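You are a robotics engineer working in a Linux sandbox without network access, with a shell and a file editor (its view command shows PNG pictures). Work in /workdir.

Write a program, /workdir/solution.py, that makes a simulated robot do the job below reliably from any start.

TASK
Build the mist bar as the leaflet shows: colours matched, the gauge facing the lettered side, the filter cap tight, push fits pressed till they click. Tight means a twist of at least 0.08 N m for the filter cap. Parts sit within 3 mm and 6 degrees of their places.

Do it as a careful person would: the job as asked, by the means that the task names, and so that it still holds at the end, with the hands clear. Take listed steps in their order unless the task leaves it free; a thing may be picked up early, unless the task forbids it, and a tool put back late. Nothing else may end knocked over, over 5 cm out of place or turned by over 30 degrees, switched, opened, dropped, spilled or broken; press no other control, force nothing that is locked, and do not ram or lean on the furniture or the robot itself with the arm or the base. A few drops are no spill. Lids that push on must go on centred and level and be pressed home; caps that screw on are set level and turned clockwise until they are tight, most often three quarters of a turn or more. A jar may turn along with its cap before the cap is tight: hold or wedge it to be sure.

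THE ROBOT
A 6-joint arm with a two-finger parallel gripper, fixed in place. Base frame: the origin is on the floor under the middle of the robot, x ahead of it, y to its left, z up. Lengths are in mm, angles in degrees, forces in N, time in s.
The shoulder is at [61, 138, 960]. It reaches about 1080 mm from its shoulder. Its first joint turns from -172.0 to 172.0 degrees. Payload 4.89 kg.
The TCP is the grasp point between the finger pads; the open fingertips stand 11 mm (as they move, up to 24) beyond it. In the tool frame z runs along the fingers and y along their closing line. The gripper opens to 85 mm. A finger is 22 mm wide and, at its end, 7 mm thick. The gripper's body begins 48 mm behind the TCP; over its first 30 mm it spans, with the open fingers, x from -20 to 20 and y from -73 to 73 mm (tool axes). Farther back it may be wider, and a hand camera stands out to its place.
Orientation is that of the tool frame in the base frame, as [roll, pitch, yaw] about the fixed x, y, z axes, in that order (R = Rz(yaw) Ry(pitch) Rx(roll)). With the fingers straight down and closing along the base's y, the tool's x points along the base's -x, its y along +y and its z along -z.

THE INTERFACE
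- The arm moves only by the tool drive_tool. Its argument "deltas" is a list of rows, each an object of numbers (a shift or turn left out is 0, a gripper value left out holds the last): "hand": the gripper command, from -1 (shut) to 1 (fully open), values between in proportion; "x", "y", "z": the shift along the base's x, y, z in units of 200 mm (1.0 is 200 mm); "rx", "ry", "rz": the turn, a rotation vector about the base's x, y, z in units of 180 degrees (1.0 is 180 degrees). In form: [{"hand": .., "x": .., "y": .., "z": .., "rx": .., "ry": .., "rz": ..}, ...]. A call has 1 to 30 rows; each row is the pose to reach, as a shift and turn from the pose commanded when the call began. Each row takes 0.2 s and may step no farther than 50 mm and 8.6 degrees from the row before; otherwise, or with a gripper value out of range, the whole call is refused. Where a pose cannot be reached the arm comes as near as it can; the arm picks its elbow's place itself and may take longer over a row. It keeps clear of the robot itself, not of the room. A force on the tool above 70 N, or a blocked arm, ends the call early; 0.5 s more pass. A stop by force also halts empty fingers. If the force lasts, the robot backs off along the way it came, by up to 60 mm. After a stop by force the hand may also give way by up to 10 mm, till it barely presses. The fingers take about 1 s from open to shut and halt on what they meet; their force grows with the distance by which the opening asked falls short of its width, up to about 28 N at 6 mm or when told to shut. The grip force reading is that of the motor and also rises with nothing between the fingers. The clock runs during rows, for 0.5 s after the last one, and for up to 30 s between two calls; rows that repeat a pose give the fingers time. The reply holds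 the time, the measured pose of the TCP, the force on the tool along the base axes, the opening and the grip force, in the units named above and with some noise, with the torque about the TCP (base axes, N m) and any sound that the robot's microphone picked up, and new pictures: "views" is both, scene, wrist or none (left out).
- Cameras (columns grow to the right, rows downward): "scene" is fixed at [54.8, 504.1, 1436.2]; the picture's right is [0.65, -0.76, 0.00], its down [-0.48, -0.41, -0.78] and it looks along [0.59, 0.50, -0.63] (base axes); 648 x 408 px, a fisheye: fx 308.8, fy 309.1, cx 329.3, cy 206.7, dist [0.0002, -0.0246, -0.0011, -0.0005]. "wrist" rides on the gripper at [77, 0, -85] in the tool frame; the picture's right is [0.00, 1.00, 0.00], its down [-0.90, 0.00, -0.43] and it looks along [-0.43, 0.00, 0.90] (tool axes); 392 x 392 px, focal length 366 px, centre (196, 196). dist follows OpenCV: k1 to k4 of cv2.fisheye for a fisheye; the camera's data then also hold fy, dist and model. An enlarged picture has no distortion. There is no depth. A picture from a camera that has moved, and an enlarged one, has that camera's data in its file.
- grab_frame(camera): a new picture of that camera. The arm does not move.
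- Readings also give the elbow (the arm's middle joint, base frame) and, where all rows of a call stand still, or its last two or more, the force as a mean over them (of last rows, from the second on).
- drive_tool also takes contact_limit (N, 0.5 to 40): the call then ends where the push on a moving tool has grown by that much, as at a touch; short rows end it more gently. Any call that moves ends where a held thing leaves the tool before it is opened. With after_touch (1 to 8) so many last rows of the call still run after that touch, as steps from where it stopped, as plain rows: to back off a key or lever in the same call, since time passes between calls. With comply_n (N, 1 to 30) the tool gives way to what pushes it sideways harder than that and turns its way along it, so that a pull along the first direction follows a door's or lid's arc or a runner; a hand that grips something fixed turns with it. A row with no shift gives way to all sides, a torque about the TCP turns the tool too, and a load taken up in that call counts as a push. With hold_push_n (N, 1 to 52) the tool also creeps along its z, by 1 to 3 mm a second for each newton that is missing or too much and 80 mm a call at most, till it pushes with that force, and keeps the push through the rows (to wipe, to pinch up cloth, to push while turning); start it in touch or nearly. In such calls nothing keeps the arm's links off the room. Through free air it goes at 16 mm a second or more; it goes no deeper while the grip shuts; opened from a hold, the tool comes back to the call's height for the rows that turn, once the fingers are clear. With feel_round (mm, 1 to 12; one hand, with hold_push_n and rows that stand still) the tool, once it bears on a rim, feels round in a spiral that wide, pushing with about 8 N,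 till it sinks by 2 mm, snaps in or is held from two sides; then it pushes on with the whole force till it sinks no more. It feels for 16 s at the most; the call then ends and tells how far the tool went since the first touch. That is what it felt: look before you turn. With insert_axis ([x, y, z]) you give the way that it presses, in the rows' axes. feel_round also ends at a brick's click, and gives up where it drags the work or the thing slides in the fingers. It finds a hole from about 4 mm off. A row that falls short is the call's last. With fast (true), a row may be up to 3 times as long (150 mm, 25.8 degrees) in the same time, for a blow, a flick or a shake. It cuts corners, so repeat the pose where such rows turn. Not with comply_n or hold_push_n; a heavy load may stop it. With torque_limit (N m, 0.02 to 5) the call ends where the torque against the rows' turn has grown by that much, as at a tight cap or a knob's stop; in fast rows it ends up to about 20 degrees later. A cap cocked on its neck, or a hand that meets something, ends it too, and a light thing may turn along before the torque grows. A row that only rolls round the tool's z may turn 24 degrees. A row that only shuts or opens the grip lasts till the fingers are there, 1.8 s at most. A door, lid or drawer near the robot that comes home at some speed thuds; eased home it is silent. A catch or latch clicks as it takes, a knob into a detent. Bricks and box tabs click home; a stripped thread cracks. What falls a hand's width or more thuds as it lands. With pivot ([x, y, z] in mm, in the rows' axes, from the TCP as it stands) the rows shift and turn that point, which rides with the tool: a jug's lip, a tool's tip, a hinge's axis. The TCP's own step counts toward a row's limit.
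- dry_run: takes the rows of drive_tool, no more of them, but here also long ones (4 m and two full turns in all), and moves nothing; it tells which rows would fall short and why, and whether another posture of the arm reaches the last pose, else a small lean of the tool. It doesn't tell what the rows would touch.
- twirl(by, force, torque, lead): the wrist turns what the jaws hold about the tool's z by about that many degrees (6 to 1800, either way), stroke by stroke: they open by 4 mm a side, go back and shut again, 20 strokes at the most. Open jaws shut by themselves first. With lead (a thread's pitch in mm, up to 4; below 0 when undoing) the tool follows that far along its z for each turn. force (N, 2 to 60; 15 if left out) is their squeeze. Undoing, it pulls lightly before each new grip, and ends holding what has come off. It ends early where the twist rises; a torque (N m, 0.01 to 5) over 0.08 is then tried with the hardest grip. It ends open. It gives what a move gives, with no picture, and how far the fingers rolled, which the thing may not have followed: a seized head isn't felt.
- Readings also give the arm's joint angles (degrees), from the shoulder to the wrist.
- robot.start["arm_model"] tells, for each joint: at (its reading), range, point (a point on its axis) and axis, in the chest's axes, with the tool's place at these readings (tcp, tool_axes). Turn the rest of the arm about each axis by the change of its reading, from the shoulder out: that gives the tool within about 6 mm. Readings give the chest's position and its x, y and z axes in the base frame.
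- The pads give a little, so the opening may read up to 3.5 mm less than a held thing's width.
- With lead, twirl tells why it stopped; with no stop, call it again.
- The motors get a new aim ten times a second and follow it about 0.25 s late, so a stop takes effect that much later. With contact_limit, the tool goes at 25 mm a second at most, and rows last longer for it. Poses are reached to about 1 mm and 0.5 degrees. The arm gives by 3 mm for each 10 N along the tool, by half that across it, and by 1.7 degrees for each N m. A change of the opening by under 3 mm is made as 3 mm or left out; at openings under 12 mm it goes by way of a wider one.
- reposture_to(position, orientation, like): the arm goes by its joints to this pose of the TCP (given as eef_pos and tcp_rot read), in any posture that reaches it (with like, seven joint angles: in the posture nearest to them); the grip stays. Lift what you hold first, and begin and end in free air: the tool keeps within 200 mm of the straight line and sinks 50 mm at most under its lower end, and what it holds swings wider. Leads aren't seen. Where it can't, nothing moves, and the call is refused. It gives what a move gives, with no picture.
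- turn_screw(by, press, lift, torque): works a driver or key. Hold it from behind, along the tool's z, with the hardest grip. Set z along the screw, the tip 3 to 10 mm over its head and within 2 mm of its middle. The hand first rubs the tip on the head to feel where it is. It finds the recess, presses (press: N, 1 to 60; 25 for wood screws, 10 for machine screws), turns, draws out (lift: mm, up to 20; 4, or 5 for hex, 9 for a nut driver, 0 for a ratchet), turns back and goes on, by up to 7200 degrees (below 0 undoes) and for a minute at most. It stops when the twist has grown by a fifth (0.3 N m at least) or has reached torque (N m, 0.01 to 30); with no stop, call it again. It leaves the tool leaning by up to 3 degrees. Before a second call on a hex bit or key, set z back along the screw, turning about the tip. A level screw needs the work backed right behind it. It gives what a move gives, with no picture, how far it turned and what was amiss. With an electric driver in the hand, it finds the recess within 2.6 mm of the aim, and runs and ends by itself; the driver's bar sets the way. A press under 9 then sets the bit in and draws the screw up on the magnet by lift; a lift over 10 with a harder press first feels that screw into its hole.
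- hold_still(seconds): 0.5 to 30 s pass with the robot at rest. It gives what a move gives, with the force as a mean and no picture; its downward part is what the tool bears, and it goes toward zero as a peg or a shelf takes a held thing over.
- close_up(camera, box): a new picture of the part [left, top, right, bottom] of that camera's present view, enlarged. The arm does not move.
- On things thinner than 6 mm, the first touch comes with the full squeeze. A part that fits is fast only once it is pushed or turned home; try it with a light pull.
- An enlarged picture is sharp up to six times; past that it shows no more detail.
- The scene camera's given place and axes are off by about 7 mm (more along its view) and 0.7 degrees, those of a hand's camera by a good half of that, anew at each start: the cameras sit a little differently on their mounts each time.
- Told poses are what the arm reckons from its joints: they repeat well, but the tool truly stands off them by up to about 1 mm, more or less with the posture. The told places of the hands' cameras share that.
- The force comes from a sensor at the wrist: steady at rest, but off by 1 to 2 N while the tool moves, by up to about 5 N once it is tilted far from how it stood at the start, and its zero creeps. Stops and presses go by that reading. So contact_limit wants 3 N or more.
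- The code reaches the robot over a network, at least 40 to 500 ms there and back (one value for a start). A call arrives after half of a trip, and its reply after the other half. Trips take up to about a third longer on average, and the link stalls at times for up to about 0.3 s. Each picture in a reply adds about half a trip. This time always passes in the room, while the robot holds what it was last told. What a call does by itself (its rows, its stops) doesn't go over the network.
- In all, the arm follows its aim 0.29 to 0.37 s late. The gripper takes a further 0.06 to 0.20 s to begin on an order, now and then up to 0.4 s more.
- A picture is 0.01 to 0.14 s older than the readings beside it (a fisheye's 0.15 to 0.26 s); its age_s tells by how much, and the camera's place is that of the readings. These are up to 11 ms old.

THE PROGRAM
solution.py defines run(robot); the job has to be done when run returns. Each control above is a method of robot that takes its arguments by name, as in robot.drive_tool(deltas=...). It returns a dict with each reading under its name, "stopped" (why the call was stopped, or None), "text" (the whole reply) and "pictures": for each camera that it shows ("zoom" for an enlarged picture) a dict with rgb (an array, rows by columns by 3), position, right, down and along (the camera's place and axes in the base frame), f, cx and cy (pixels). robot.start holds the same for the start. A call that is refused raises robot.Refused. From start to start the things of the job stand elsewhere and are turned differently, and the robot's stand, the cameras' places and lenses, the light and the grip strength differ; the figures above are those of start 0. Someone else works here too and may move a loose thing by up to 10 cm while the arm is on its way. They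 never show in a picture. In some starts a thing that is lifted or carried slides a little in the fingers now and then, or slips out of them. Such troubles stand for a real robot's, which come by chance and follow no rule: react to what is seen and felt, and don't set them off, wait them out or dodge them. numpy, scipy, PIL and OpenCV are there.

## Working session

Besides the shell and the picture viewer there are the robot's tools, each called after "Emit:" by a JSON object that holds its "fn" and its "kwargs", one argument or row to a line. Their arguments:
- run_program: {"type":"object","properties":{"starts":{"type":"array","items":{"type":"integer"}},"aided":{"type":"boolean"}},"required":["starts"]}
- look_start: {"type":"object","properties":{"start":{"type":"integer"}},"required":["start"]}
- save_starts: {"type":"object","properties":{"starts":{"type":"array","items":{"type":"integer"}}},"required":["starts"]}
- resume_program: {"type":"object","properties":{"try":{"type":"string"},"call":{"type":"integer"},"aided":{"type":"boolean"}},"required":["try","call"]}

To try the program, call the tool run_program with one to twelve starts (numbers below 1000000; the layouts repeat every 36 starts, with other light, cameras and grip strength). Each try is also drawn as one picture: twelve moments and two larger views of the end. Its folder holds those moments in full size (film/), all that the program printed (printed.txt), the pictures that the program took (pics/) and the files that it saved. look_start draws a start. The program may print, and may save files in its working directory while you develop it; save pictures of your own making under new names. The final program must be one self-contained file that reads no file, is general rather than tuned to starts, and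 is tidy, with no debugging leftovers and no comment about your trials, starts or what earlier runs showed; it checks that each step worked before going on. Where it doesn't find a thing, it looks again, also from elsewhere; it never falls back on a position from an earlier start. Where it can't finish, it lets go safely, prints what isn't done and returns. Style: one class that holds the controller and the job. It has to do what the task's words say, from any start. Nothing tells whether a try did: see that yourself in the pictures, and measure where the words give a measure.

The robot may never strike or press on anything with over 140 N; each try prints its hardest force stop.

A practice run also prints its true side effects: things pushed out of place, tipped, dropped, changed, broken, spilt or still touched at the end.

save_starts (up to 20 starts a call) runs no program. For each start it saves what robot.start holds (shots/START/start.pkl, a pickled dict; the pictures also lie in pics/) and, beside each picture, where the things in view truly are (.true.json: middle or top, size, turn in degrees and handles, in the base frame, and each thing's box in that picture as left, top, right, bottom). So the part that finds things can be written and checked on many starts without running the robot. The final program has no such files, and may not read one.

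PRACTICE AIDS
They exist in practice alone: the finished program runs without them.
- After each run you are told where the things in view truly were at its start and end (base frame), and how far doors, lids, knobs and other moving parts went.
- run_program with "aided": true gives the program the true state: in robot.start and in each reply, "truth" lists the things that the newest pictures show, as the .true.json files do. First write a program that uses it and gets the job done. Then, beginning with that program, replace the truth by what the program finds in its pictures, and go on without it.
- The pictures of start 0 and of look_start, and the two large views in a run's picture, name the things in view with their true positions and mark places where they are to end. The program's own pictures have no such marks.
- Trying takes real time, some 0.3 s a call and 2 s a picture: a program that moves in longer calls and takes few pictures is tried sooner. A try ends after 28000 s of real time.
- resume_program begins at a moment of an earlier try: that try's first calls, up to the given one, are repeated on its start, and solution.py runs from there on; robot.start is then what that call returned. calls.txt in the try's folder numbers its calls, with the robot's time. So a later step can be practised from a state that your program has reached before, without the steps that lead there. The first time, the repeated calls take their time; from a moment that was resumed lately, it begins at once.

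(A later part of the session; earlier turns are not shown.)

View /workdir/tmp/a.png

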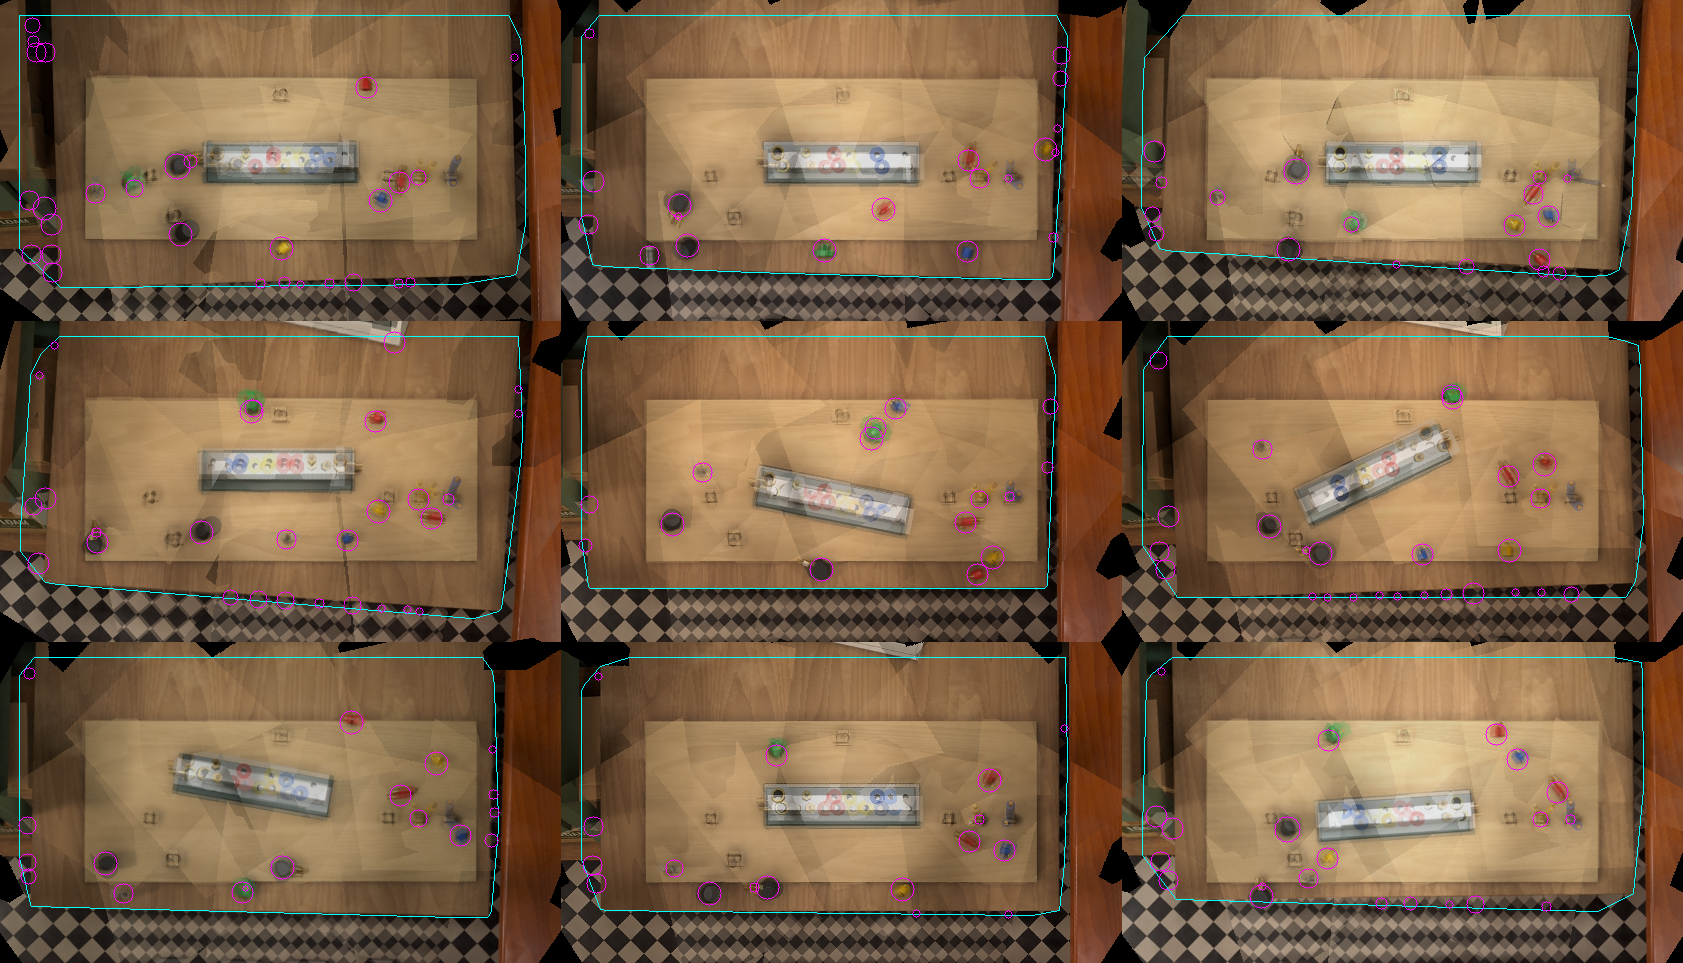

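```bash
cd /workdir; ls; cat src/a_base.py
```

```text
cal0.py
dl.py
eng0.py
exp_common.py
geo0.py
lib0.py
mont.py
ortho0.py
pics
runs
sheet.py
shots
solution.py
src
start0
survey.py
t1.py
t2.py
t3.py
t4.py
tmp
vw.py
"""Builds the mist bar with the wrist camera and the force sensor.

The manifold is found by its coloured rings, which also calibrate the camera.  Loose parts are found by
colour and measured by fitting their outlines.  Grasps are chosen against a height map of the bench; a part
that cannot go to its seat in one grasp is first laid down in a better way.  Lengths are mm, angles degrees.
"""
from itertools import product
from types import SimpleNamespace as Record

import cv2
import numpy as np
from scipy.spatial.transform import Rotation

UP = np.array([0.0, 0.0, 1.0])


# ---------------------------------------------------------------- poses (4 x 4 matrices, also in stacks)

def unit(v):
    return v / np.maximum(np.linalg.norm(v, axis=-1, keepdims=True), 1e-9)


def pose(position=(0, 0, 0), axes=np.eye(3)):
    T = np.eye(4)
    T[:3, :3], T[:3, 3] = axes, position
    return T


def shift(x=0.0, y=0.0, z=0.0):
    return pose((x, y, z))


def turn(x=0.0, y=0.0, z=0.0):
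    return pose(axes=Rotation.from_rotvec([x, y, z], degrees=True).as_matrix())


def apply(T, points):
    return points @ np.swapaxes(T[..., :3, :3], -1, -2) + (T[:3, 3] if T.ndim == 2 else T[..., None, :3, 3])


def inverse(T):
    return np.linalg.inv(T)


def rotation_between(A, B):
    return Rotation.from_matrix(B[:3, :3] @ A[:3, :3].T).as_rotvec(degrees=True)


def angle(u, v):
    return np.degrees(np.arccos(np.clip((u * v).sum(-1), -1, 1)))


def length(v):
    return np.linalg.norm(v, axis=-1)


# ---------------------------------------------------------------- the robot

SHOULDER = np.array([60.0, 0.0, 960.0])
UPPER_ARM, FOREARM, WRIST_OFFSET, WRIST_LINK, HAND = 425.0, 392.0, 134.0, 100.0, 242.0
JOINT_LOW = np.array([-165, -90, 10, -60, 22, -169])
JOINT_HIGH = np.array([165, 105, 150, 267, 158, 169])
DOWN = turn(x=180)
CAMERA = pose((77, 0, -85), np.array([[0, -0.903, -0.43], [1, 0, 0], [0, -0.43, 0.903]]))
FULL_GAP, PAD_HALF_WIDTH = 85.0, 11.0


def azimuth(point):
    return np.degrees(np.arctan2(point[1] - SHOULDER[1], point[0] - SHOULDER[0]))


def polar(bearing, radius, z):
    return apply(turn(z=bearing), np.array([radius, 0, z])) + SHOULDER * (1, 1, 0)


def arm(T):
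    """Joint angles (nan beyond reach) and points along the wrist and forearm, for the tool poses T."""
    x, z = T[..., :3, 0], T[..., :3, 2]
    wrist = T[..., :3, 3] - HAND * z
    w = wrist - SHOULDER
    with np.errstate(invalid='ignore'):
        q1 = np.arctan2(w[..., 1], w[..., 0]) - np.arcsin(WRIST_OFFSET / length(w[..., :2]))
        out = np.stack([np.cos(q1), np.sin(q1), 0 * q1], -1)
        side = np.cross(UP, out)
        pitch = np.arctan2(-(z * out).sum(-1), -z[..., 2])
        link = np.cos(pitch)[..., None] * out - np.sin(pitch)[..., None] * UP
        end = w - WRIST_LINK * link - WRIST_OFFSET * side
        q3 = np.arccos((length(end) ** 2 - UPPER_ARM ** 2 - FOREARM ** 2) / (2 * UPPER_ARM * FOREARM))
        q2 = (np.arctan2((end * out).sum(-1), end[..., 2])
              - np.arctan2(FOREARM * np.sin(q3), UPPER_ARM + FOREARM * np.cos(q3)))
        q5 = np.arccos(np.clip((z * side).sum(-1), -1, 1))
        q6 = np.arctan2(-(x * np.cross(z, link)).sum(-1), -(x * link).sum(-1))
    points = [wrist, wrist - WRIST_LINK * link, SHOULDER + end + WRIST_OFFSET / 2 * side, SHOULDER + end]
    return np.degrees(np.stack([q1, q2, q3, q2 + q3 - pitch, q5, q6], -1)), np.stack(points, -2)


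def reachable(T):
    q = arm(T)[0]
    return ((q > JOINT_LOW) & (q < JOINT_HIGH)).all(-1)


def wrist_angles(T):
    """The angles that make up a tool orientation; blending them keeps the wrist inside its range."""
    T = T.copy()
    while np.isnan(arm(T)[0]).any():
        T[:3, 3] -= 5 * unit(T[:3, 3] - SHOULDER)
    q = arm(T)[0]
    return np.array([q[0], q[1] + q[2] - q[3], q[4], q[5]])


def wrist_orientation(a):
    return turn(z=a[0]) @ turn(y=a[1]) @ turn(x=90 - a[2]) @ turn(z=180 - a[3]) @ DOWN


def straight(start, goal, step):
    """Poses along the line from start to goal, `step` mm or 8 degrees apart at most."""
    way, spin = goal[:3, 3] - start[:3, 3], rotation_between(start, goal)
    count = int(max(length(way) / step, length(spin) / 8)) + 1
    return [pose(start[:3, 3] + way * t, turn(*spin * t)[:3, :3] @ start[:3, :3])
            for t in np.arange(1, count + 1) / count]


def swing(start, goal, z, step):
    """Poses from above start to above goal at the height z, round the base and drawn in where they are too far."""
    ends = [np.r_[azimuth(T[:3, 3]), length((T[:3, 3] - SHOULDER)[:2]), wrist_angles(T)] for T in (start, goal)]
    count = int(max(1.1 * length(goal[:2, 3] - start[:2, 3]) / step, abs(ends[1] - ends[0])[2:].sum() / 9)) + 2
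    path = []
    for bearing, radius, *angles in np.linspace(*ends, count):
        T = shift(*polar(bearing, radius, z)) @ wrist_orientation(angles)
        while not arm(T)[0][2] > JOINT_LOW[2] and radius > 400:
            radius -= 3
            T[:3, 3] = polar(bearing, radius, z)
        path.append(T)


def fingertip(gap):
    """How far the fingertips stand beyond the TCP."""
    return 24 - 57 * (1 - np.sqrt(1 - ((gap / 2 - 6) / 57) ** 2))


def hand_boxes(gap):
    """Boxes (x, y and z ranges) that hold the hand in the tool frame; the first six are the fingers."""
    tip, y = fingertip(gap), gap / 2
    halves = [((-11, 11), (y, y + 7.5), (tip - 38, tip)),
              ((-9, 9), (y + 7.5, y + 13), (tip - 45, tip - 6)),
              ((-12, 12), (y + 7.5, y + 22), (tip - 50, tip - 35)),
              ((-14, 14), (0, y + 33), (-66, tip - 42)),
              ((-22, 22), (0, y + 15), (-66, tip - 38)),
              ((-24, 24), (0, max(70, y + 33)), (-100, -52))]
    boxes = [(x, (s * y0, s * y1), z) for x, (y0, y1), z in halves for s in (1, -1)]
    return boxes + [((-47, 47), (-47, 47), (-HAND, -76)), ((40, 104), (-22, 22), (-120, -77)),
                    ((-68, -40), (-24, 24), (-138, -82))]


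def hand_points(gap):
    points = []
    for number, box in enumerate(hand_boxes(gap)):
        step = 4 if number < 4 else 10 if number < 12 else 16
        ticks = [np.linspace(a, b, int(abs(b - a) / step) + 2) for a, b in box]
        grid = np.stack(np.meshgrid(*ticks, indexing='ij'), -1)
        shell = np.ones(grid.shape[:3], bool)
        shell[1:-1, 1:-1, 1:-1] = False
        points.append(grid[shell])
    return np.concatenate(points).astype(np.float32)


# ---------------------------------------------------------------- shapes of the things

def round_section(radius=lambda t: 1.0, count=72):
    t = np.linspace(0, 2 * np.pi, count, endpoint=False)
    return np.stack([radius(t) * np.cos(t), radius(t) * np.sin(t)], -1)


def box_section(a, b, step=3.0):
    corners = np.array([(a, -b), (a, b), (-a, b), (-a, -b), (a, -b)], float)
    return np.concatenate([np.linspace(p, q, int(length(q - p) / step), endpoint=False)
                           for p, q in zip(corners, corners[1:])])


def solid(profile, section=round_section(), frame=np.eye(4)):
    """A body swept from a section.  Profile rows are (scale, height, material of the band that follows)."""
    scale, height = np.array([row[:2] for row in profile], float).T
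    count = len(section)
    rings = apply(frame, np.dstack([scale[:, None, None] * section, np.repeat(height[:, None], count, 1)]))
    ahead = np.roll(rings, -1, 1)
    normals = unit(np.cross(ahead[:-1] - rings[1:], ahead[1:] - rings[:-1]))
    edges, skin, bands = [], [], []
    for i, (_, _, material) in enumerate(profile[:-1]):
        rise, rim = rings[i + 1] - rings[i], ahead[i] - rings[i]
        pieces = int(length(rise).max() / 1.5) + 1
        rows = [rings[i] + rise * (k + 0.5) / pieces for k in range(pieces)]
        skin += rows + [rings[i]]
        if abs(height[i + 1] - height[i]) > 0.3:
            bands.append((rings[i:i + 2].reshape(-1, 3), material))
            edges += [(row, unit(rise), normals[i], np.roll(normals[i], 1, 0), np.zeros(count, bool),
                       length(rise) / pieces) for row in rows]
        if i:
            edges.append((rings[i] + rim / 2, unit(rim), normals[i - 1], normals[i],
                          np.full(count, material != profile[i - 1][2]), length(rim)))
    return Record(edges=edges, skin=skin, bands=bands, frame=frame, scale=scale,
                  height=height + 1e-6 * np.arange(len(height)),
                  bearings=np.arctan2(section[:, 1], section[:, 0]), radii=length(section))


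def shape(*solids):
    """Joins solids.  Each edge sample has a tangent, the normals on its two sides and its share of length."""
    points, tangents, left, right, seam, span = map(np.concatenate, zip(*[e for s in solids for e in s.edges]))
    centre = (points.min(0) + points.max(0)) / 2
    return Record(solids=solids, points=points, tangents=tangents, left=left, right=right, seam=seam, span=span,
                  skin=np.concatenate([row for s in solids for row in s.skin]), centre=centre,
                  bands=[band for s in solids for band in s.bands], radius=length(points - centre).max())


def block(a, b, low, high, frame=np.eye(4), step=3.0):
    return solid([(0, low, 'side'), (1, low, 'side'), (1, high, 'top'), (0, high, 'top')],
                 box_section(a, b, step), frame)


def painted_ring(x, radius, height):
    return solid([(radius + 1, height, 'top'), (radius, height, 'paint'), (0, height, 'paint')], frame=shift(x=x))


def riser_shape(size):
    return shape(solid([(0, 0, 'brass'), (3.5, 0, 'brass'), (5, 2, 'brass'), (5, 14, 'body'), (7.5, 14, 'body'),
                        (7.5, size - 9, 'body'), (4, size - 9, 'brass'), (4, size - 2, 'brass'),
                        (2.7, size, 'brass'), (0, size, 'brass')]))


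HEXAGON = round_section(lambda t: 1 / np.cos(t % (np.pi / 3) - np.pi / 6))
NOZZLE = shape(solid([(0, 0, 'hole'), (4.3, 0, 'body'), (9.5, 0, 'body'), (9.5, 16, 'body'), (6, 21, 'body'),
                      (4.5, 21, 'brass'), (3.5, 26, 'brass'), (0, 26, 'brass')]))
CARTRIDGE = shape(solid([(0, 0, 'body'), (6.6, 0, 'body'), (8, 2, 'body'), (8, 42, 'body'), (6.6, 44, 'body'),
                         (0, 44, 'body')]))
CAP = shape(solid([(0, 0, 'body'), (18.2, 0, 'body'), (18.2, 25, 'body'), (15.2, 30.5, 'body'), (0, 30.5, 'body')]))
WHEEL = shape(solid([(0, 0, 'body'), (8, 0, 'body'), (8, 10.6, 'body'), (0, 10.6, 'body')]),
              solid([(0, 10.5, 'body'), (17, 10.5, 'body'), (18.46, 12, 'body'), (18.46, 21, 'body'),
                     (17, 22.5, 'body'), (0, 22.5, 'body')], round_section(lambda t: 1 - 0.0563 * np.cos(8 * t), 96)),
              solid([(6, 22.5, 'body'), (4.9, 22.5, 'brass'), (3.9, 23.5, 'brass'), (0, 23.5, 'brass')]))
GAUGE = shape(solid([(0, 0, 'brass'), (3.5, 0, 'brass'), (5, 2, 'brass'), (5, 14, 'brass'), (0, 14, 'brass')]),
              solid([(0, 14, 'brass'), (6.93, 14, 'brass'), (6.93, 25, 'brass'), (0, 25, 'brass')], HEXAGON),
              solid([(0, -9, 'body'), (20, -9, 'body'), (20, 9, 'body'), (0, 9, 'body')],
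                    frame=shift(z=43) @ turn(x=90)))

# The manifold's frame lies in its top face; x runs from the filter to the gauge and the lettering faces -y.
MANIFOLD_HEIGHT, BOARD_THICKNESS = 38.0, 12.0
FILTER_X, VALVE_X, GAUGE_X, NECK_TOP = -125, -75, 125, 8.0
RINGS = {'red': -25, 'yellow': 25, 'blue': 75}
RISER_SIZES = {'red': 51, 'yellow': 63, 'blue': 75}
RING_MARKS = [painted_ring(x, 13.8, 0.35) for x in RINGS.values()]
FITTINGS = [solid([(12, 0, 'brass'), (12, NECK_TOP, 'brass'), (8.6, NECK_TOP, 'hole'), (0, NECK_TOP, 'hole')],
                  frame=shift(x=FILTER_X)),
            solid([(7.8, 0, 'brass'), (7.8, 7, 'brass'), (0, 7, 'brass')], HEXAGON, shift(x=VALVE_X) @ turn(z=30)),
            solid([(4, 7, 'brass'), (4, 17, 'brass'), (3, 18, 'brass'), (0, 18, 'brass')], frame=shift(x=VALVE_X))]
RING_ROW = shape(*RING_MARKS)
MANIFOLD_TOP = shape(*RING_MARKS, *FITTINGS, painted_ring(GAUGE_X, 5.4, 0),
                     solid([(1.01, -0.2, 'side'), (1, -0.2, 'top'), (0.99, -0.2, 'top')], box_section(149.7, 22.8)))
MANIFOLD = shape(*FITTINGS, block(150, 23, -32, 0), block(155, 40, -MANIFOLD_HEIGHT, -32),
                 solid([(5, 0, 'brass'), (5, 16, 'brass'), (0, 16, 'brass')], frame=shift(-150, 0, -15) @ turn(y=-90)))

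# The board's frame lies in its top face, with y away from the robot.  Holders are (x, y, half width, height).
BOARD_HALF = (390, 160)
BOARD = shape(block(*BOARD_HALF, -BOARD_THICKNESS, 0, step=6.0))
HOLDERS = [(215, -35, 12, 12), (275, -35, 12, 12), (335, -35, 12, 12), (-260, -32, 12, 12), (-215, -112, 15, 12),
           (0, 125, 15, 6)]


# ---------------------------------------------------------------- the parts, in the leaflet's order

def part(name, thing, colour, **traits):
    return Record(**{'name': name, 'shape': thing, 'colour': colour, 'looks': (0,), 'phases': (0,), **traits})


PARTS = [part('filter cartridge', CARTRIDGE, 'grey'), part('filter cap', CAP, 'grey'),
         part('valve wheel', WHEEL, 'green', phases=(0, 15, 30)),
         *[part(f'{c} riser', riser_shape(RISER_SIZES[c]), c) for c in RINGS],
         *[part(f'{c} nozzle', NOZZLE, c) for c in RINGS],
         part('gauge', GAUGE, 'grey', looks=(90, 0))]
```

```bash
cd /workdir; cat src/b_vision.py
```

```text
# ---------------------------------------------------------------- height map of the bench, in the board's frame

MAP_HALF = (800, 600)


def cells(board, points):
    local = (points[..., :2] - board[:2, 3]) @ board[:2, :2]
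    return tuple(np.clip(local[..., k] + MAP_HALF[k] + 0.5, 0, 2 * MAP_HALF[k] - 1).astype(np.intp) for k in (1, 0))


def spread_out(image, radius):
    return cv2.dilate(image, cv2.getStructuringElement(cv2.MORPH_ELLIPSE, (2 * radius + 1,) * 2))


def terrain(board, things):
    """Heights of the bench and of the (shape, pose) things: as they are, and with margins for hand and arm."""
    y, x = np.ogrid[-MAP_HALF[1]:MAP_HALF[1], -MAP_HALF[0]:MAP_HALF[0]]
    ground = np.where((abs(x) <= BOARD_HALF[0]) & (abs(y) <= BOARD_HALF[1]), 0, -BOARD_THICKNESS).astype(np.float32)
    solids = np.full_like(ground, -100)
    for hx, hy, half, height in HOLDERS:
        solids[(abs(x - hx) <= half) & (abs(y - hy) <= half)] = height
    for thing, T in things:
        points = apply(T, thing.skin)
        np.maximum.at(solids, cells(board, points), (points[:, 2] - board[2, 3]).astype(np.float32))
    solids = cv2.morphologyEx(solids, cv2.MORPH_CLOSE, np.ones((3, 3), np.uint8))
    room = np.full_like(ground, -100)
    for zone, height in (((x > 445) & (y < 1e3), 40), ((x < -520) & (y > -90), 200), ((abs(x) < 260) & (y > 290), 270),
                         ((abs(x) > 660) & (y > -90), 400)):
        room[zone] = height
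    exact, level = np.maximum(ground, solids), np.float32(board[2, 3])
    near = np.maximum(spread_out(exact, 2), room)
    wide = np.maximum(np.maximum(spread_out(ground, 5), spread_out(solids, 6) + 4), room)
    return Record(board=board, exact=exact + level, near=near + level, wide=wide + level,
                  arm=cv2.dilate(near, np.ones((101, 101), np.uint8)) + level)


def headroom(land, layer, T, points):
    """The least height of the points, carried by the poses T, over a layer of the terrain."""
    placed = apply(T.astype(np.float32), points)
    return (placed[..., 2] - getattr(land, layer)[cells(land.board, placed)]).min(-1)


def arm_headroom(land, T):
    points = np.nan_to_num(arm(T)[1])
    return (points[..., 2] - land.arm[cells(land.board, points)]).min(-1) - 62


def out_of_sight(land, points, eye):
    ray = points[:, None] + unit(eye - points)[:, None] * np.arange(1.5, 110, 2.0)[:, None]
    return (ray[..., 2] < land.exact[cells(land.board, ray)] - 1).any(1)


# ---------------------------------------------------------------- pictures

BOARD_HUES = np.array([0.2, 0.33])


def make_view(picture, mount, gap):
    axes = Rotation.from_matrix(np.column_stack([picture[k] for k in ('right', 'down', 'along')])).as_matrix()
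    told, rgb = pose(picture['position'], axes), np.asarray(picture['rgb'], np.float32)
    smooth = cv2.GaussianBlur(rgb, (0, 0), 0.8)
    r, g, b = np.log(smooth + 25).transpose(2, 0, 1)
    view = Record(told=told, camera=told @ mount, f=picture['f'], centre=np.array([picture['cx'], picture['cy']]) - 0.5,
                  rgb=rgb, smooth=smooth, tint=np.dstack([r - g, g - b, g / 4]), size=np.array(rgb.shape[1::-1]))
    fingers = [apply(told @ inverse(CAMERA), np.array(list(product(*box)))) for box in hand_boxes(gap)[:6]]
    view.fingers = paint(view, fingers)
    return view


def project(view, points):
    local = (points - view.camera[:3, 3]) @ view.camera[:3, :3]
    return local[..., :2] / np.maximum(local[..., 2:], 5.0) * view.f + view.centre


def on_plane(view, pixel, z):
    ray = view.camera[:3, :3] @ np.append((pixel - view.centre) / view.f, 1)
    return view.camera[:3, 3] + ray * (z - view.camera[2, 3]) / ray[2]


def scale_at(view, point):
    return view.f / ((point - view.camera[:3, 3]) @ view.camera[:3, 2])


def sample(image, pixels, outside=0.0):
    pixels = pixels.astype(np.float32)
    return cv2.remap(image, pixels[..., 0], pixels[..., 1], cv2.INTER_LINEAR, borderValue=(outside,) * 4)


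def paint(view, clouds):
    """The part of the picture that the convex hulls of the point clouds cover."""
    mask = np.zeros(view.size[::-1], np.uint8)
    for cloud in clouds:
        hull = cv2.convexHull(np.round(project(view, cloud) * 8).astype(np.int32))
        cv2.fillConvexPoly(mask, hull, 1, shift=3)
    return mask


def silhouette(view, things):
    return paint(view, [apply(T, cloud) for thing, T in things for cloud, _ in thing.bands])


def plane_grid(frame, half_x, half_y, step):
    x, y = np.meshgrid(np.arange(-half_x, half_x + 1e-6, step), np.arange(-half_y, half_y + 1e-6, step))
    return apply(frame, np.dstack([x, y, 0 * x]))


def ramp(value, no, yes):
    return np.clip(2 * (value - no) / (yes - no) - 1, -1, 1).astype(np.float32)


def hues(view):
    """Red over green and green over blue, as logarithms: shadows drop out of them."""
    r, g, b = np.log(view.smooth + 10).transpose(2, 0, 1)
    return np.dstack([r - g, g - b])


def evidence(view, colour, wood=BOARD_HUES):
    """For each pixel, from -1 to 1: does it show that colour?  The board's hues set the white balance."""
    rg, gb = (hues(view) - wood + BOARD_HUES).transpose(2, 0, 1)
    signs = {'red': [(rg - gb, 0.1, 0.45)],
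             'blue': [(rg + gb, -0.05, -0.35)],
             'green': [(rg, -0.02, -0.25), (gb, -0.1, 0.05)],
             'yellow': [(gb, 0.45, 0.75), (rg, 0.65, 0.45)],
             'brass': [(gb, 0.38, 0.6), (rg, 0.7, 0.5)],
             'wood': [(rg + gb, 0.38, 0.48), (rg, 0.55, 0.45), (gb, 0.6, 0.5), (rg, 0.05, 0.12)],
             'grey': [(rg + gb, 0.48, 0.3), (rg + gb, -0.25, -0.1), (rg, -0.15, -0.05), (view.smooth[..., 0], 254, 244)]}
    return np.min([ramp(*sign) for sign in signs[colour]], 0)


# ---------------------------------------------------------------- fitting outlines

def buried(thing, points):
    hit = np.zeros(points.shape[:-1], bool)
    for s in thing.solids:
        q = apply(inverse(s.frame), points)
        radius = np.interp(np.arctan2(q[..., 1], q[..., 0]), s.bearings, s.radii, period=2 * np.pi)
        hit |= ((length(q[..., :2]) < radius * np.interp(q[..., 2], s.height, s.scale) - 0.3)
                & (q[..., 2] > s.height[0] + 0.2) & (q[..., 2] < s.height[-1] - 0.2))
    return hit


def outline(view, thing, T, land):
    """Which edge samples of the thing show in the view: silhouettes and seams that nothing hides."""
    eye = view.camera[:3, 3]
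    sight = unit(apply(inverse(T), eye) - thing.points)
    left, right = (thing.left * sight).sum(1) > 0, (thing.right * sight).sum(1) > 0
    index = np.flatnonzero((left != right) | (left & thing.seam))
    pixels = project(view, apply(T, thing.points[index]))
    framed = ((pixels > 4) & (pixels < view.size - 5)).all(1)
    index, (columns, rows) = index[framed], np.round(pixels[framed]).astype(int).T
    index = index[view.fingers[rows, columns] == 0]
    rays = thing.points[index, None] + sight[index, None] * np.arange(0.7, 45, 1.2)[:, None]
    index = index[~buried(thing, rays).any(1)]
    return index if land is None else index[~out_of_sight(land, apply(T, thing.points[index]), eye)]


def find_edges(view, thing, T, index, reach):
    """Looks across the outline, `reach` mm each way, for the edge that the picture shows."""
    points = apply(T, thing.points[index])
    pixels, scale = project(view, points), scale_at(view, points)
    along = unit(project(view, points + 0.1 * thing.tangents[index] @ T[:3, :3].T) - pixels)
    across = np.column_stack([along[:, 1], -along[:, 0]])
    width = max(reach * np.median(scale), 2.5)
    steps = np.arange(-width - 1, width + 1.01, 0.5)
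    line = np.clip(pixels[:, None] + across[:, None] * steps[:, None], 0, view.size - 1)
    steps = steps[2:-2]
    contrast, sharp = (length(p[:, 4:] - p[:, :-4]) for p in (sample(view.tint, line), sample(view.rgb, line)))
    best = (contrast * np.exp(-0.5 * (steps / width) ** 2)).argmax(1)
    sharp *= abs(steps - steps[best][:, None]) < 2.1
    sharp = np.maximum(sharp - 0.6 * sharp.max(1, keepdims=True), 0) + 1e-9
    offset = (sharp * steps).sum(1) / sharp.sum(1)
    seen = contrast[np.arange(len(best)), best] > 0.04
    return Record(view=view, points=thing.points[index], pixels=pixels + across * offset[:, None],
                  across=across / scale[:, None], weight=thing.span[index] * seen, span=thing.span[index])


def fit(views, thing, start, leeway, reaches, land=None, mount=None):
    """Moves a pose till the thing's outline lies on the edges in the views.

    `leeway` tells how far the start may be off (x, y, z and the turns about them).  With `mount`, the camera's
    seat on the hand is solved for too.  The quality is the share of the outline that lies on an edge.
    """
    centre = shift(*apply(start, thing.centre))
    leeway = np.array(list(leeway) + ([] if mount is None else [5, 5, 5, 0.6, 0.6, 0.6]), float)

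    def settle(x):
        seat = None if mount is None else mount @ shift(*x[6:9]) @ turn(*x[9:])
        for view in views if mount is not None else ():
            view.camera = view.told @ seat
        return centre @ shift(*x[:3]) @ turn(*x[3:6]) @ inverse(centre) @ start, seat

    def misses(x):
        T = settle(x)[0]
        return np.concatenate([((project(e.view, apply(T, e.points)) - e.pixels) * e.across).sum(1) for e in edges])

    x, quality, shown = np.zeros(len(leeway)), 0.0, 0.0
    for reach in reaches:
        T = settle(x)[0]
        outlines = [(view, outline(view, thing, T, land)) for view in views]
        edges = [find_edges(view, thing, T, index, reach) for view, index in outlines if len(index) > 5]
        if not edges:
            quality = 0.0
            break
        miss, weight = misses(x), np.concatenate([e.weight for e in edges])
        slope = np.stack([(misses(x + 0.01 * d) - miss) / 0.01 for d in np.eye(len(x))], 1)
        step, noise = np.zeros_like(x), 0.2 + 0.3 * reach
        for _ in range(4):
            trust = weight / noise ** 2 / (1 + ((miss + slope @ step) / (0.3 * reach)) ** 2)
            step = -np.linalg.solve(slope.T @ (slope * trust[:, None]) + np.diag(leeway ** -2.0),
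                                    slope.T @ (trust * miss) + x / leeway ** 2)
        x, shown = x + step, sum(e.span.sum() for e in edges)
        quality = (weight * np.exp(-((miss + slope @ step) / (0.5 * reach)) ** 2)).sum() / shown
    T, seat = settle(x)
    return Record(pose=T, mount=seat, quality=quality, shown=shown)


# ---------------------------------------------------------------- finding things

def spot_manifold(view, heights):
    """The likeliest manifold in the view: a red and a blue ring on a metal bar, level at one of the heights."""
    step, best = 2.5, Record(score=-np.inf)
    distance = length(np.stack(np.mgrid[-8:9, -8:9], -1)) * step
    ring, around = (distance > 7) & (distance < 12.5), (distance > 16) & (distance < 20.5)
    kernel = (ring / ring.sum() - around / around.sum()).astype(np.float32) / 2
    colours = [evidence(view, colour) for colour in ('red', 'blue')] + [ramp(abs(hues(view).sum(2)), 0.45, 0.15)]

    def ahead(image, yaw, x):
        offset = -x / step * turn(z=yaw)[:2, 0]
        return cv2.warpAffine(image, np.column_stack([np.eye(2), offset]), image.shape[::-1])

    for z in heights:
        grid = plane_grid(shift(*on_plane(view, view.size / 2, z)), 450, 450, step)
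        red, blue, metal = (sample(image, project(view, grid), -1.0) for image in colours)
        red, blue, metal = cv2.filter2D(red, -1, kernel), cv2.filter2D(blue, -1, kernel), cv2.blur(metal, (7, 7))
        for yaw in range(0, 360, 3):
            score = (np.minimum(ahead(red, yaw, RINGS['red']), ahead(blue, yaw, RINGS['blue']))
                     + 0.1 * (metal + sum(ahead(metal, yaw, x) for x in (-50, 50, 100))))
            if score.max() > best.score:
                origin = grid[np.unravel_index(score.argmax(), score.shape)]
                best = Record(score=score.max(), pose=shift(*origin) @ turn(z=yaw))
    return best


def spot_board(views, manifold):
    """The board under the manifold: the rectangle of its size that is lighter than what lies around it."""
    step, best = 3.0, Record(score=-1.0)
    half_x, half_y = (round(half / step) for half in BOARD_HALF)
    middle = manifold[:3, 3] - MANIFOLD_HEIGHT * UP
    for yaw in azimuth(middle) - 90 + np.arange(-45, 45, 1.0):
        frame = shift(*middle) @ turn(z=yaw)
        grid = plane_grid(frame, 660, 330, step)
        rises, count = np.zeros((2,) + grid.shape[:2], np.float32), 1e-3
        for view in views:
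            light = sample(np.where(view.fingers, np.nan, 4 * view.tint[..., 2]), project(view, grid), np.nan)
            slopes = np.clip(np.gradient(light), -0.04, 0.04)
            rises, count = rises + np.nan_to_num(slopes), count + np.isfinite(slopes)
        long_sides = cv2.blur(rises[0] / count[0], (2 * half_x, 1))
        short_sides = cv2.blur(rises[1] / count[1], (1, 2 * half_y))
        score = (np.roll(long_sides, half_y, 0) - np.roll(long_sides, -half_y, 0)
                 + np.roll(short_sides, half_x, 1) - np.roll(short_sides, -half_x, 1)) / 0.16
        score, grid = (a[half_y:-half_y, half_x:-half_x] for a in (score, grid))
        if score.max() > best.score:
            centre = grid[np.unravel_index(score.argmax(), score.shape)]
            best = Record(score=score.max(), pose=shift(*centre) @ turn(z=yaw))
    return best


def board_hues(views, board):
    grid = plane_grid(board, *BOARD_HALF, 5)
    seen = np.concatenate([sample(np.where((view.fingers | (view.smooth[..., 0] > 245))[..., None], np.nan, hues(view)),
                                  project(view, grid), np.nan).reshape(-1, 2) for view in views])
    return np.nanmedian(seen, 0)


def agreement(views, images, grid):
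    """The mean of the images at the points of the grid, over the views that show them."""
    values = np.array([sample(image, project(view, grid), np.nan) for view, image in zip(views, images)])
    return np.nansum(values, 0) / (np.isfinite(values).sum(0) + 0.3)


def bench_outline(views, board, wood):
    """The corners of the wooden top round the board."""
    grid = plane_grid(board @ shift(z=-BOARD_THICKNESS), BOARD_HALF[0] + 130, BOARD_HALF[1] + 130, 3)
    images = [np.where(view.fingers, np.nan, evidence(view, 'wood', wood)) for view in views]
    top = (agreement(views, images, grid) > 0.3) | (abs(apply(inverse(board), grid)[..., :2]) < BOARD_HALF).all(2)
    labels = cv2.connectedComponents(cv2.morphologyEx(top.astype(np.uint8), cv2.MORPH_OPEN, np.ones((3, 3))))[1]
    rows, columns = np.nonzero(labels == labels[len(labels) // 2, labels.shape[1] // 2])
    hull = cv2.convexHull(np.column_stack([columns, rows]).astype(np.int32))[:, 0]
    return grid[hull[:, 1], hull[:, 0]]


def unexplained(view, bench, things):
    """Where the view shows the bench top, clear of the fingers and of the things that are known."""
    rim = np.concatenate([np.linspace(a, b, 12) for a, b in zip(bench.corners, np.roll(bench.corners, 1, 0))])
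    rim = rim[(rim - view.camera[:3, 3]) @ view.camera[:3, 2] > 40]
    taken = spread_out(silhouette(view, things) | view.fingers, int(2.5 * scale_at(view, bench.corners.mean(0))) % 12 + 2)
    return (paint(view, [rim]) > 0) & (taken == 0)


def find_blobs(views, bench, things, colours):
    """Places on the bench where the views agree on a colour that the known things don't account for."""
    masks, blobs = [unexplained(view, bench, things) for view in views], []
    grids = [plane_grid(bench.board @ shift(z=z), BOARD_HALF[0] + 130, BOARD_HALF[1] + 130, 2) for z in (-4, 8, 20)]
    for colour in colours:
        images = [np.where(mask, evidence(view, colour, bench.wood), np.nan) for view, mask in zip(views, masks)]
        scores = np.array([cv2.GaussianBlur(agreement(views, images, grid), (0, 0), 2) for grid in grids])
        best = scores.max(0)
        for row, column in np.argwhere((best == spread_out(best, 8)) & (best > 0.15)):
            blobs.append(Record(colour=colour, score=best[row, column],
                                point=grids[scores[:, row, column].argmax()][row, column]))
    return sorted(blobs, key=lambda blob: -blob.score)


def coarse(view, images, point):
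    """The view and its images at about 1.3 pixels to the mm."""
    size = np.maximum(view.size * min(1.3 / scale_at(view, point), 1), 32).astype(int)
    ratio = size[0] / view.size[0]
    small = Record(camera=view.camera, f=view.f * ratio, centre=(view.centre + 0.5) * ratio - 0.5, size=size)
    return small, [cv2.resize(image, tuple(size), interpolation=cv2.INTER_AREA) for image in images]


def stencils(view, thing, T):
    body, brass = (paint(view, [apply(T, cloud[::3]) for cloud, material in thing.bands if material == wanted])
                   for wanted in ('body', 'brass'))
    return body.astype(np.float32), (brass > body).astype(np.float32)


def recognise(views, part, point, bench, land, things):
    """The pose near the point in which the part best explains the views: by its colours, then by its edges."""
    thing, shots = part.shape, []
    for view in views:
        mask = unexplained(view, bench, things)
        shots.append(coarse(view, [mask * evidence(view, c, bench.wood) for c in (part.colour, 'brass')], point))
    levels = bench.board[2, 3] + np.arange(-6, 72, 2.5)
    grid = np.concatenate([plane_grid(shift(*point[:2], z), 27, 27, 1.5) for z in levels])
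    pixels, support = [project(small, grid) for small, _ in shots], land.wide[cells(land.board, grid)]
    guesses = []
    for tilt, spin in product((0, 22, 45, 68, 80, 90, 102, 115, 135, 158, 180), part.looks):
        for bearing in np.linspace(0, 360, max(1, round(24 * np.sin(np.radians(tilt)))), endpoint=False):
            T = turn(z=bearing) @ turn(y=tilt) @ turn(z=spin) @ shift(*-thing.centre)
            score = 0
            for (small, images), at in zip(shots, pixels):
                middle = on_plane(small, small.size // 2, point[2])
                score = score + sum(sample(cv2.filter2D(image, -1, stencil, borderType=cv2.BORDER_CONSTANT), at)
                                    for image, stencil in zip(images, stencils(small, thing, shift(*middle) @ T)))
            low = grid[..., 2] + apply(T, thing.points)[:, 2].min()
            score = np.where((low > bench.board[2, 3] - BOARD_THICKNESS - 3) & (low < support + 6), score, -np.inf)
            guesses.append((score.max(), shift(*grid.reshape(-1, 3)[score.argmax()]) @ T))
    starts = []
    for _, T in sorted(guesses, key=lambda guess: -guess[0]):
        if len(starts) < 4 and all(length(rotation_between(T, other)) > 20 for other in starts):
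            starts.append(T)
    starts.append(starts[0] @ shift(*thing.centre) @ turn(y=180) @ shift(*-thing.centre))
    fits = [fit(views, thing, T @ turn(z=spin), (4, 4, 4, 15, 15, 15), (4, 4, 3, 2, 1.5, 1, 0.7), land)
            for T in starts for spin in part.phases]
    for found in fits:
        layers = [pair for small, images in shots for pair in zip(images, stencils(small, thing, found.pose))]
        found.gain = sum((image * stencil).sum() for image, stencil in layers)
        found.cover = found.gain / (1 + sum((abs(image) * stencil).sum() for image, stencil in layers))
        found.merit = found.gain * (0.2 + found.quality)
    return max(fits, key=lambda found: found.merit)
```

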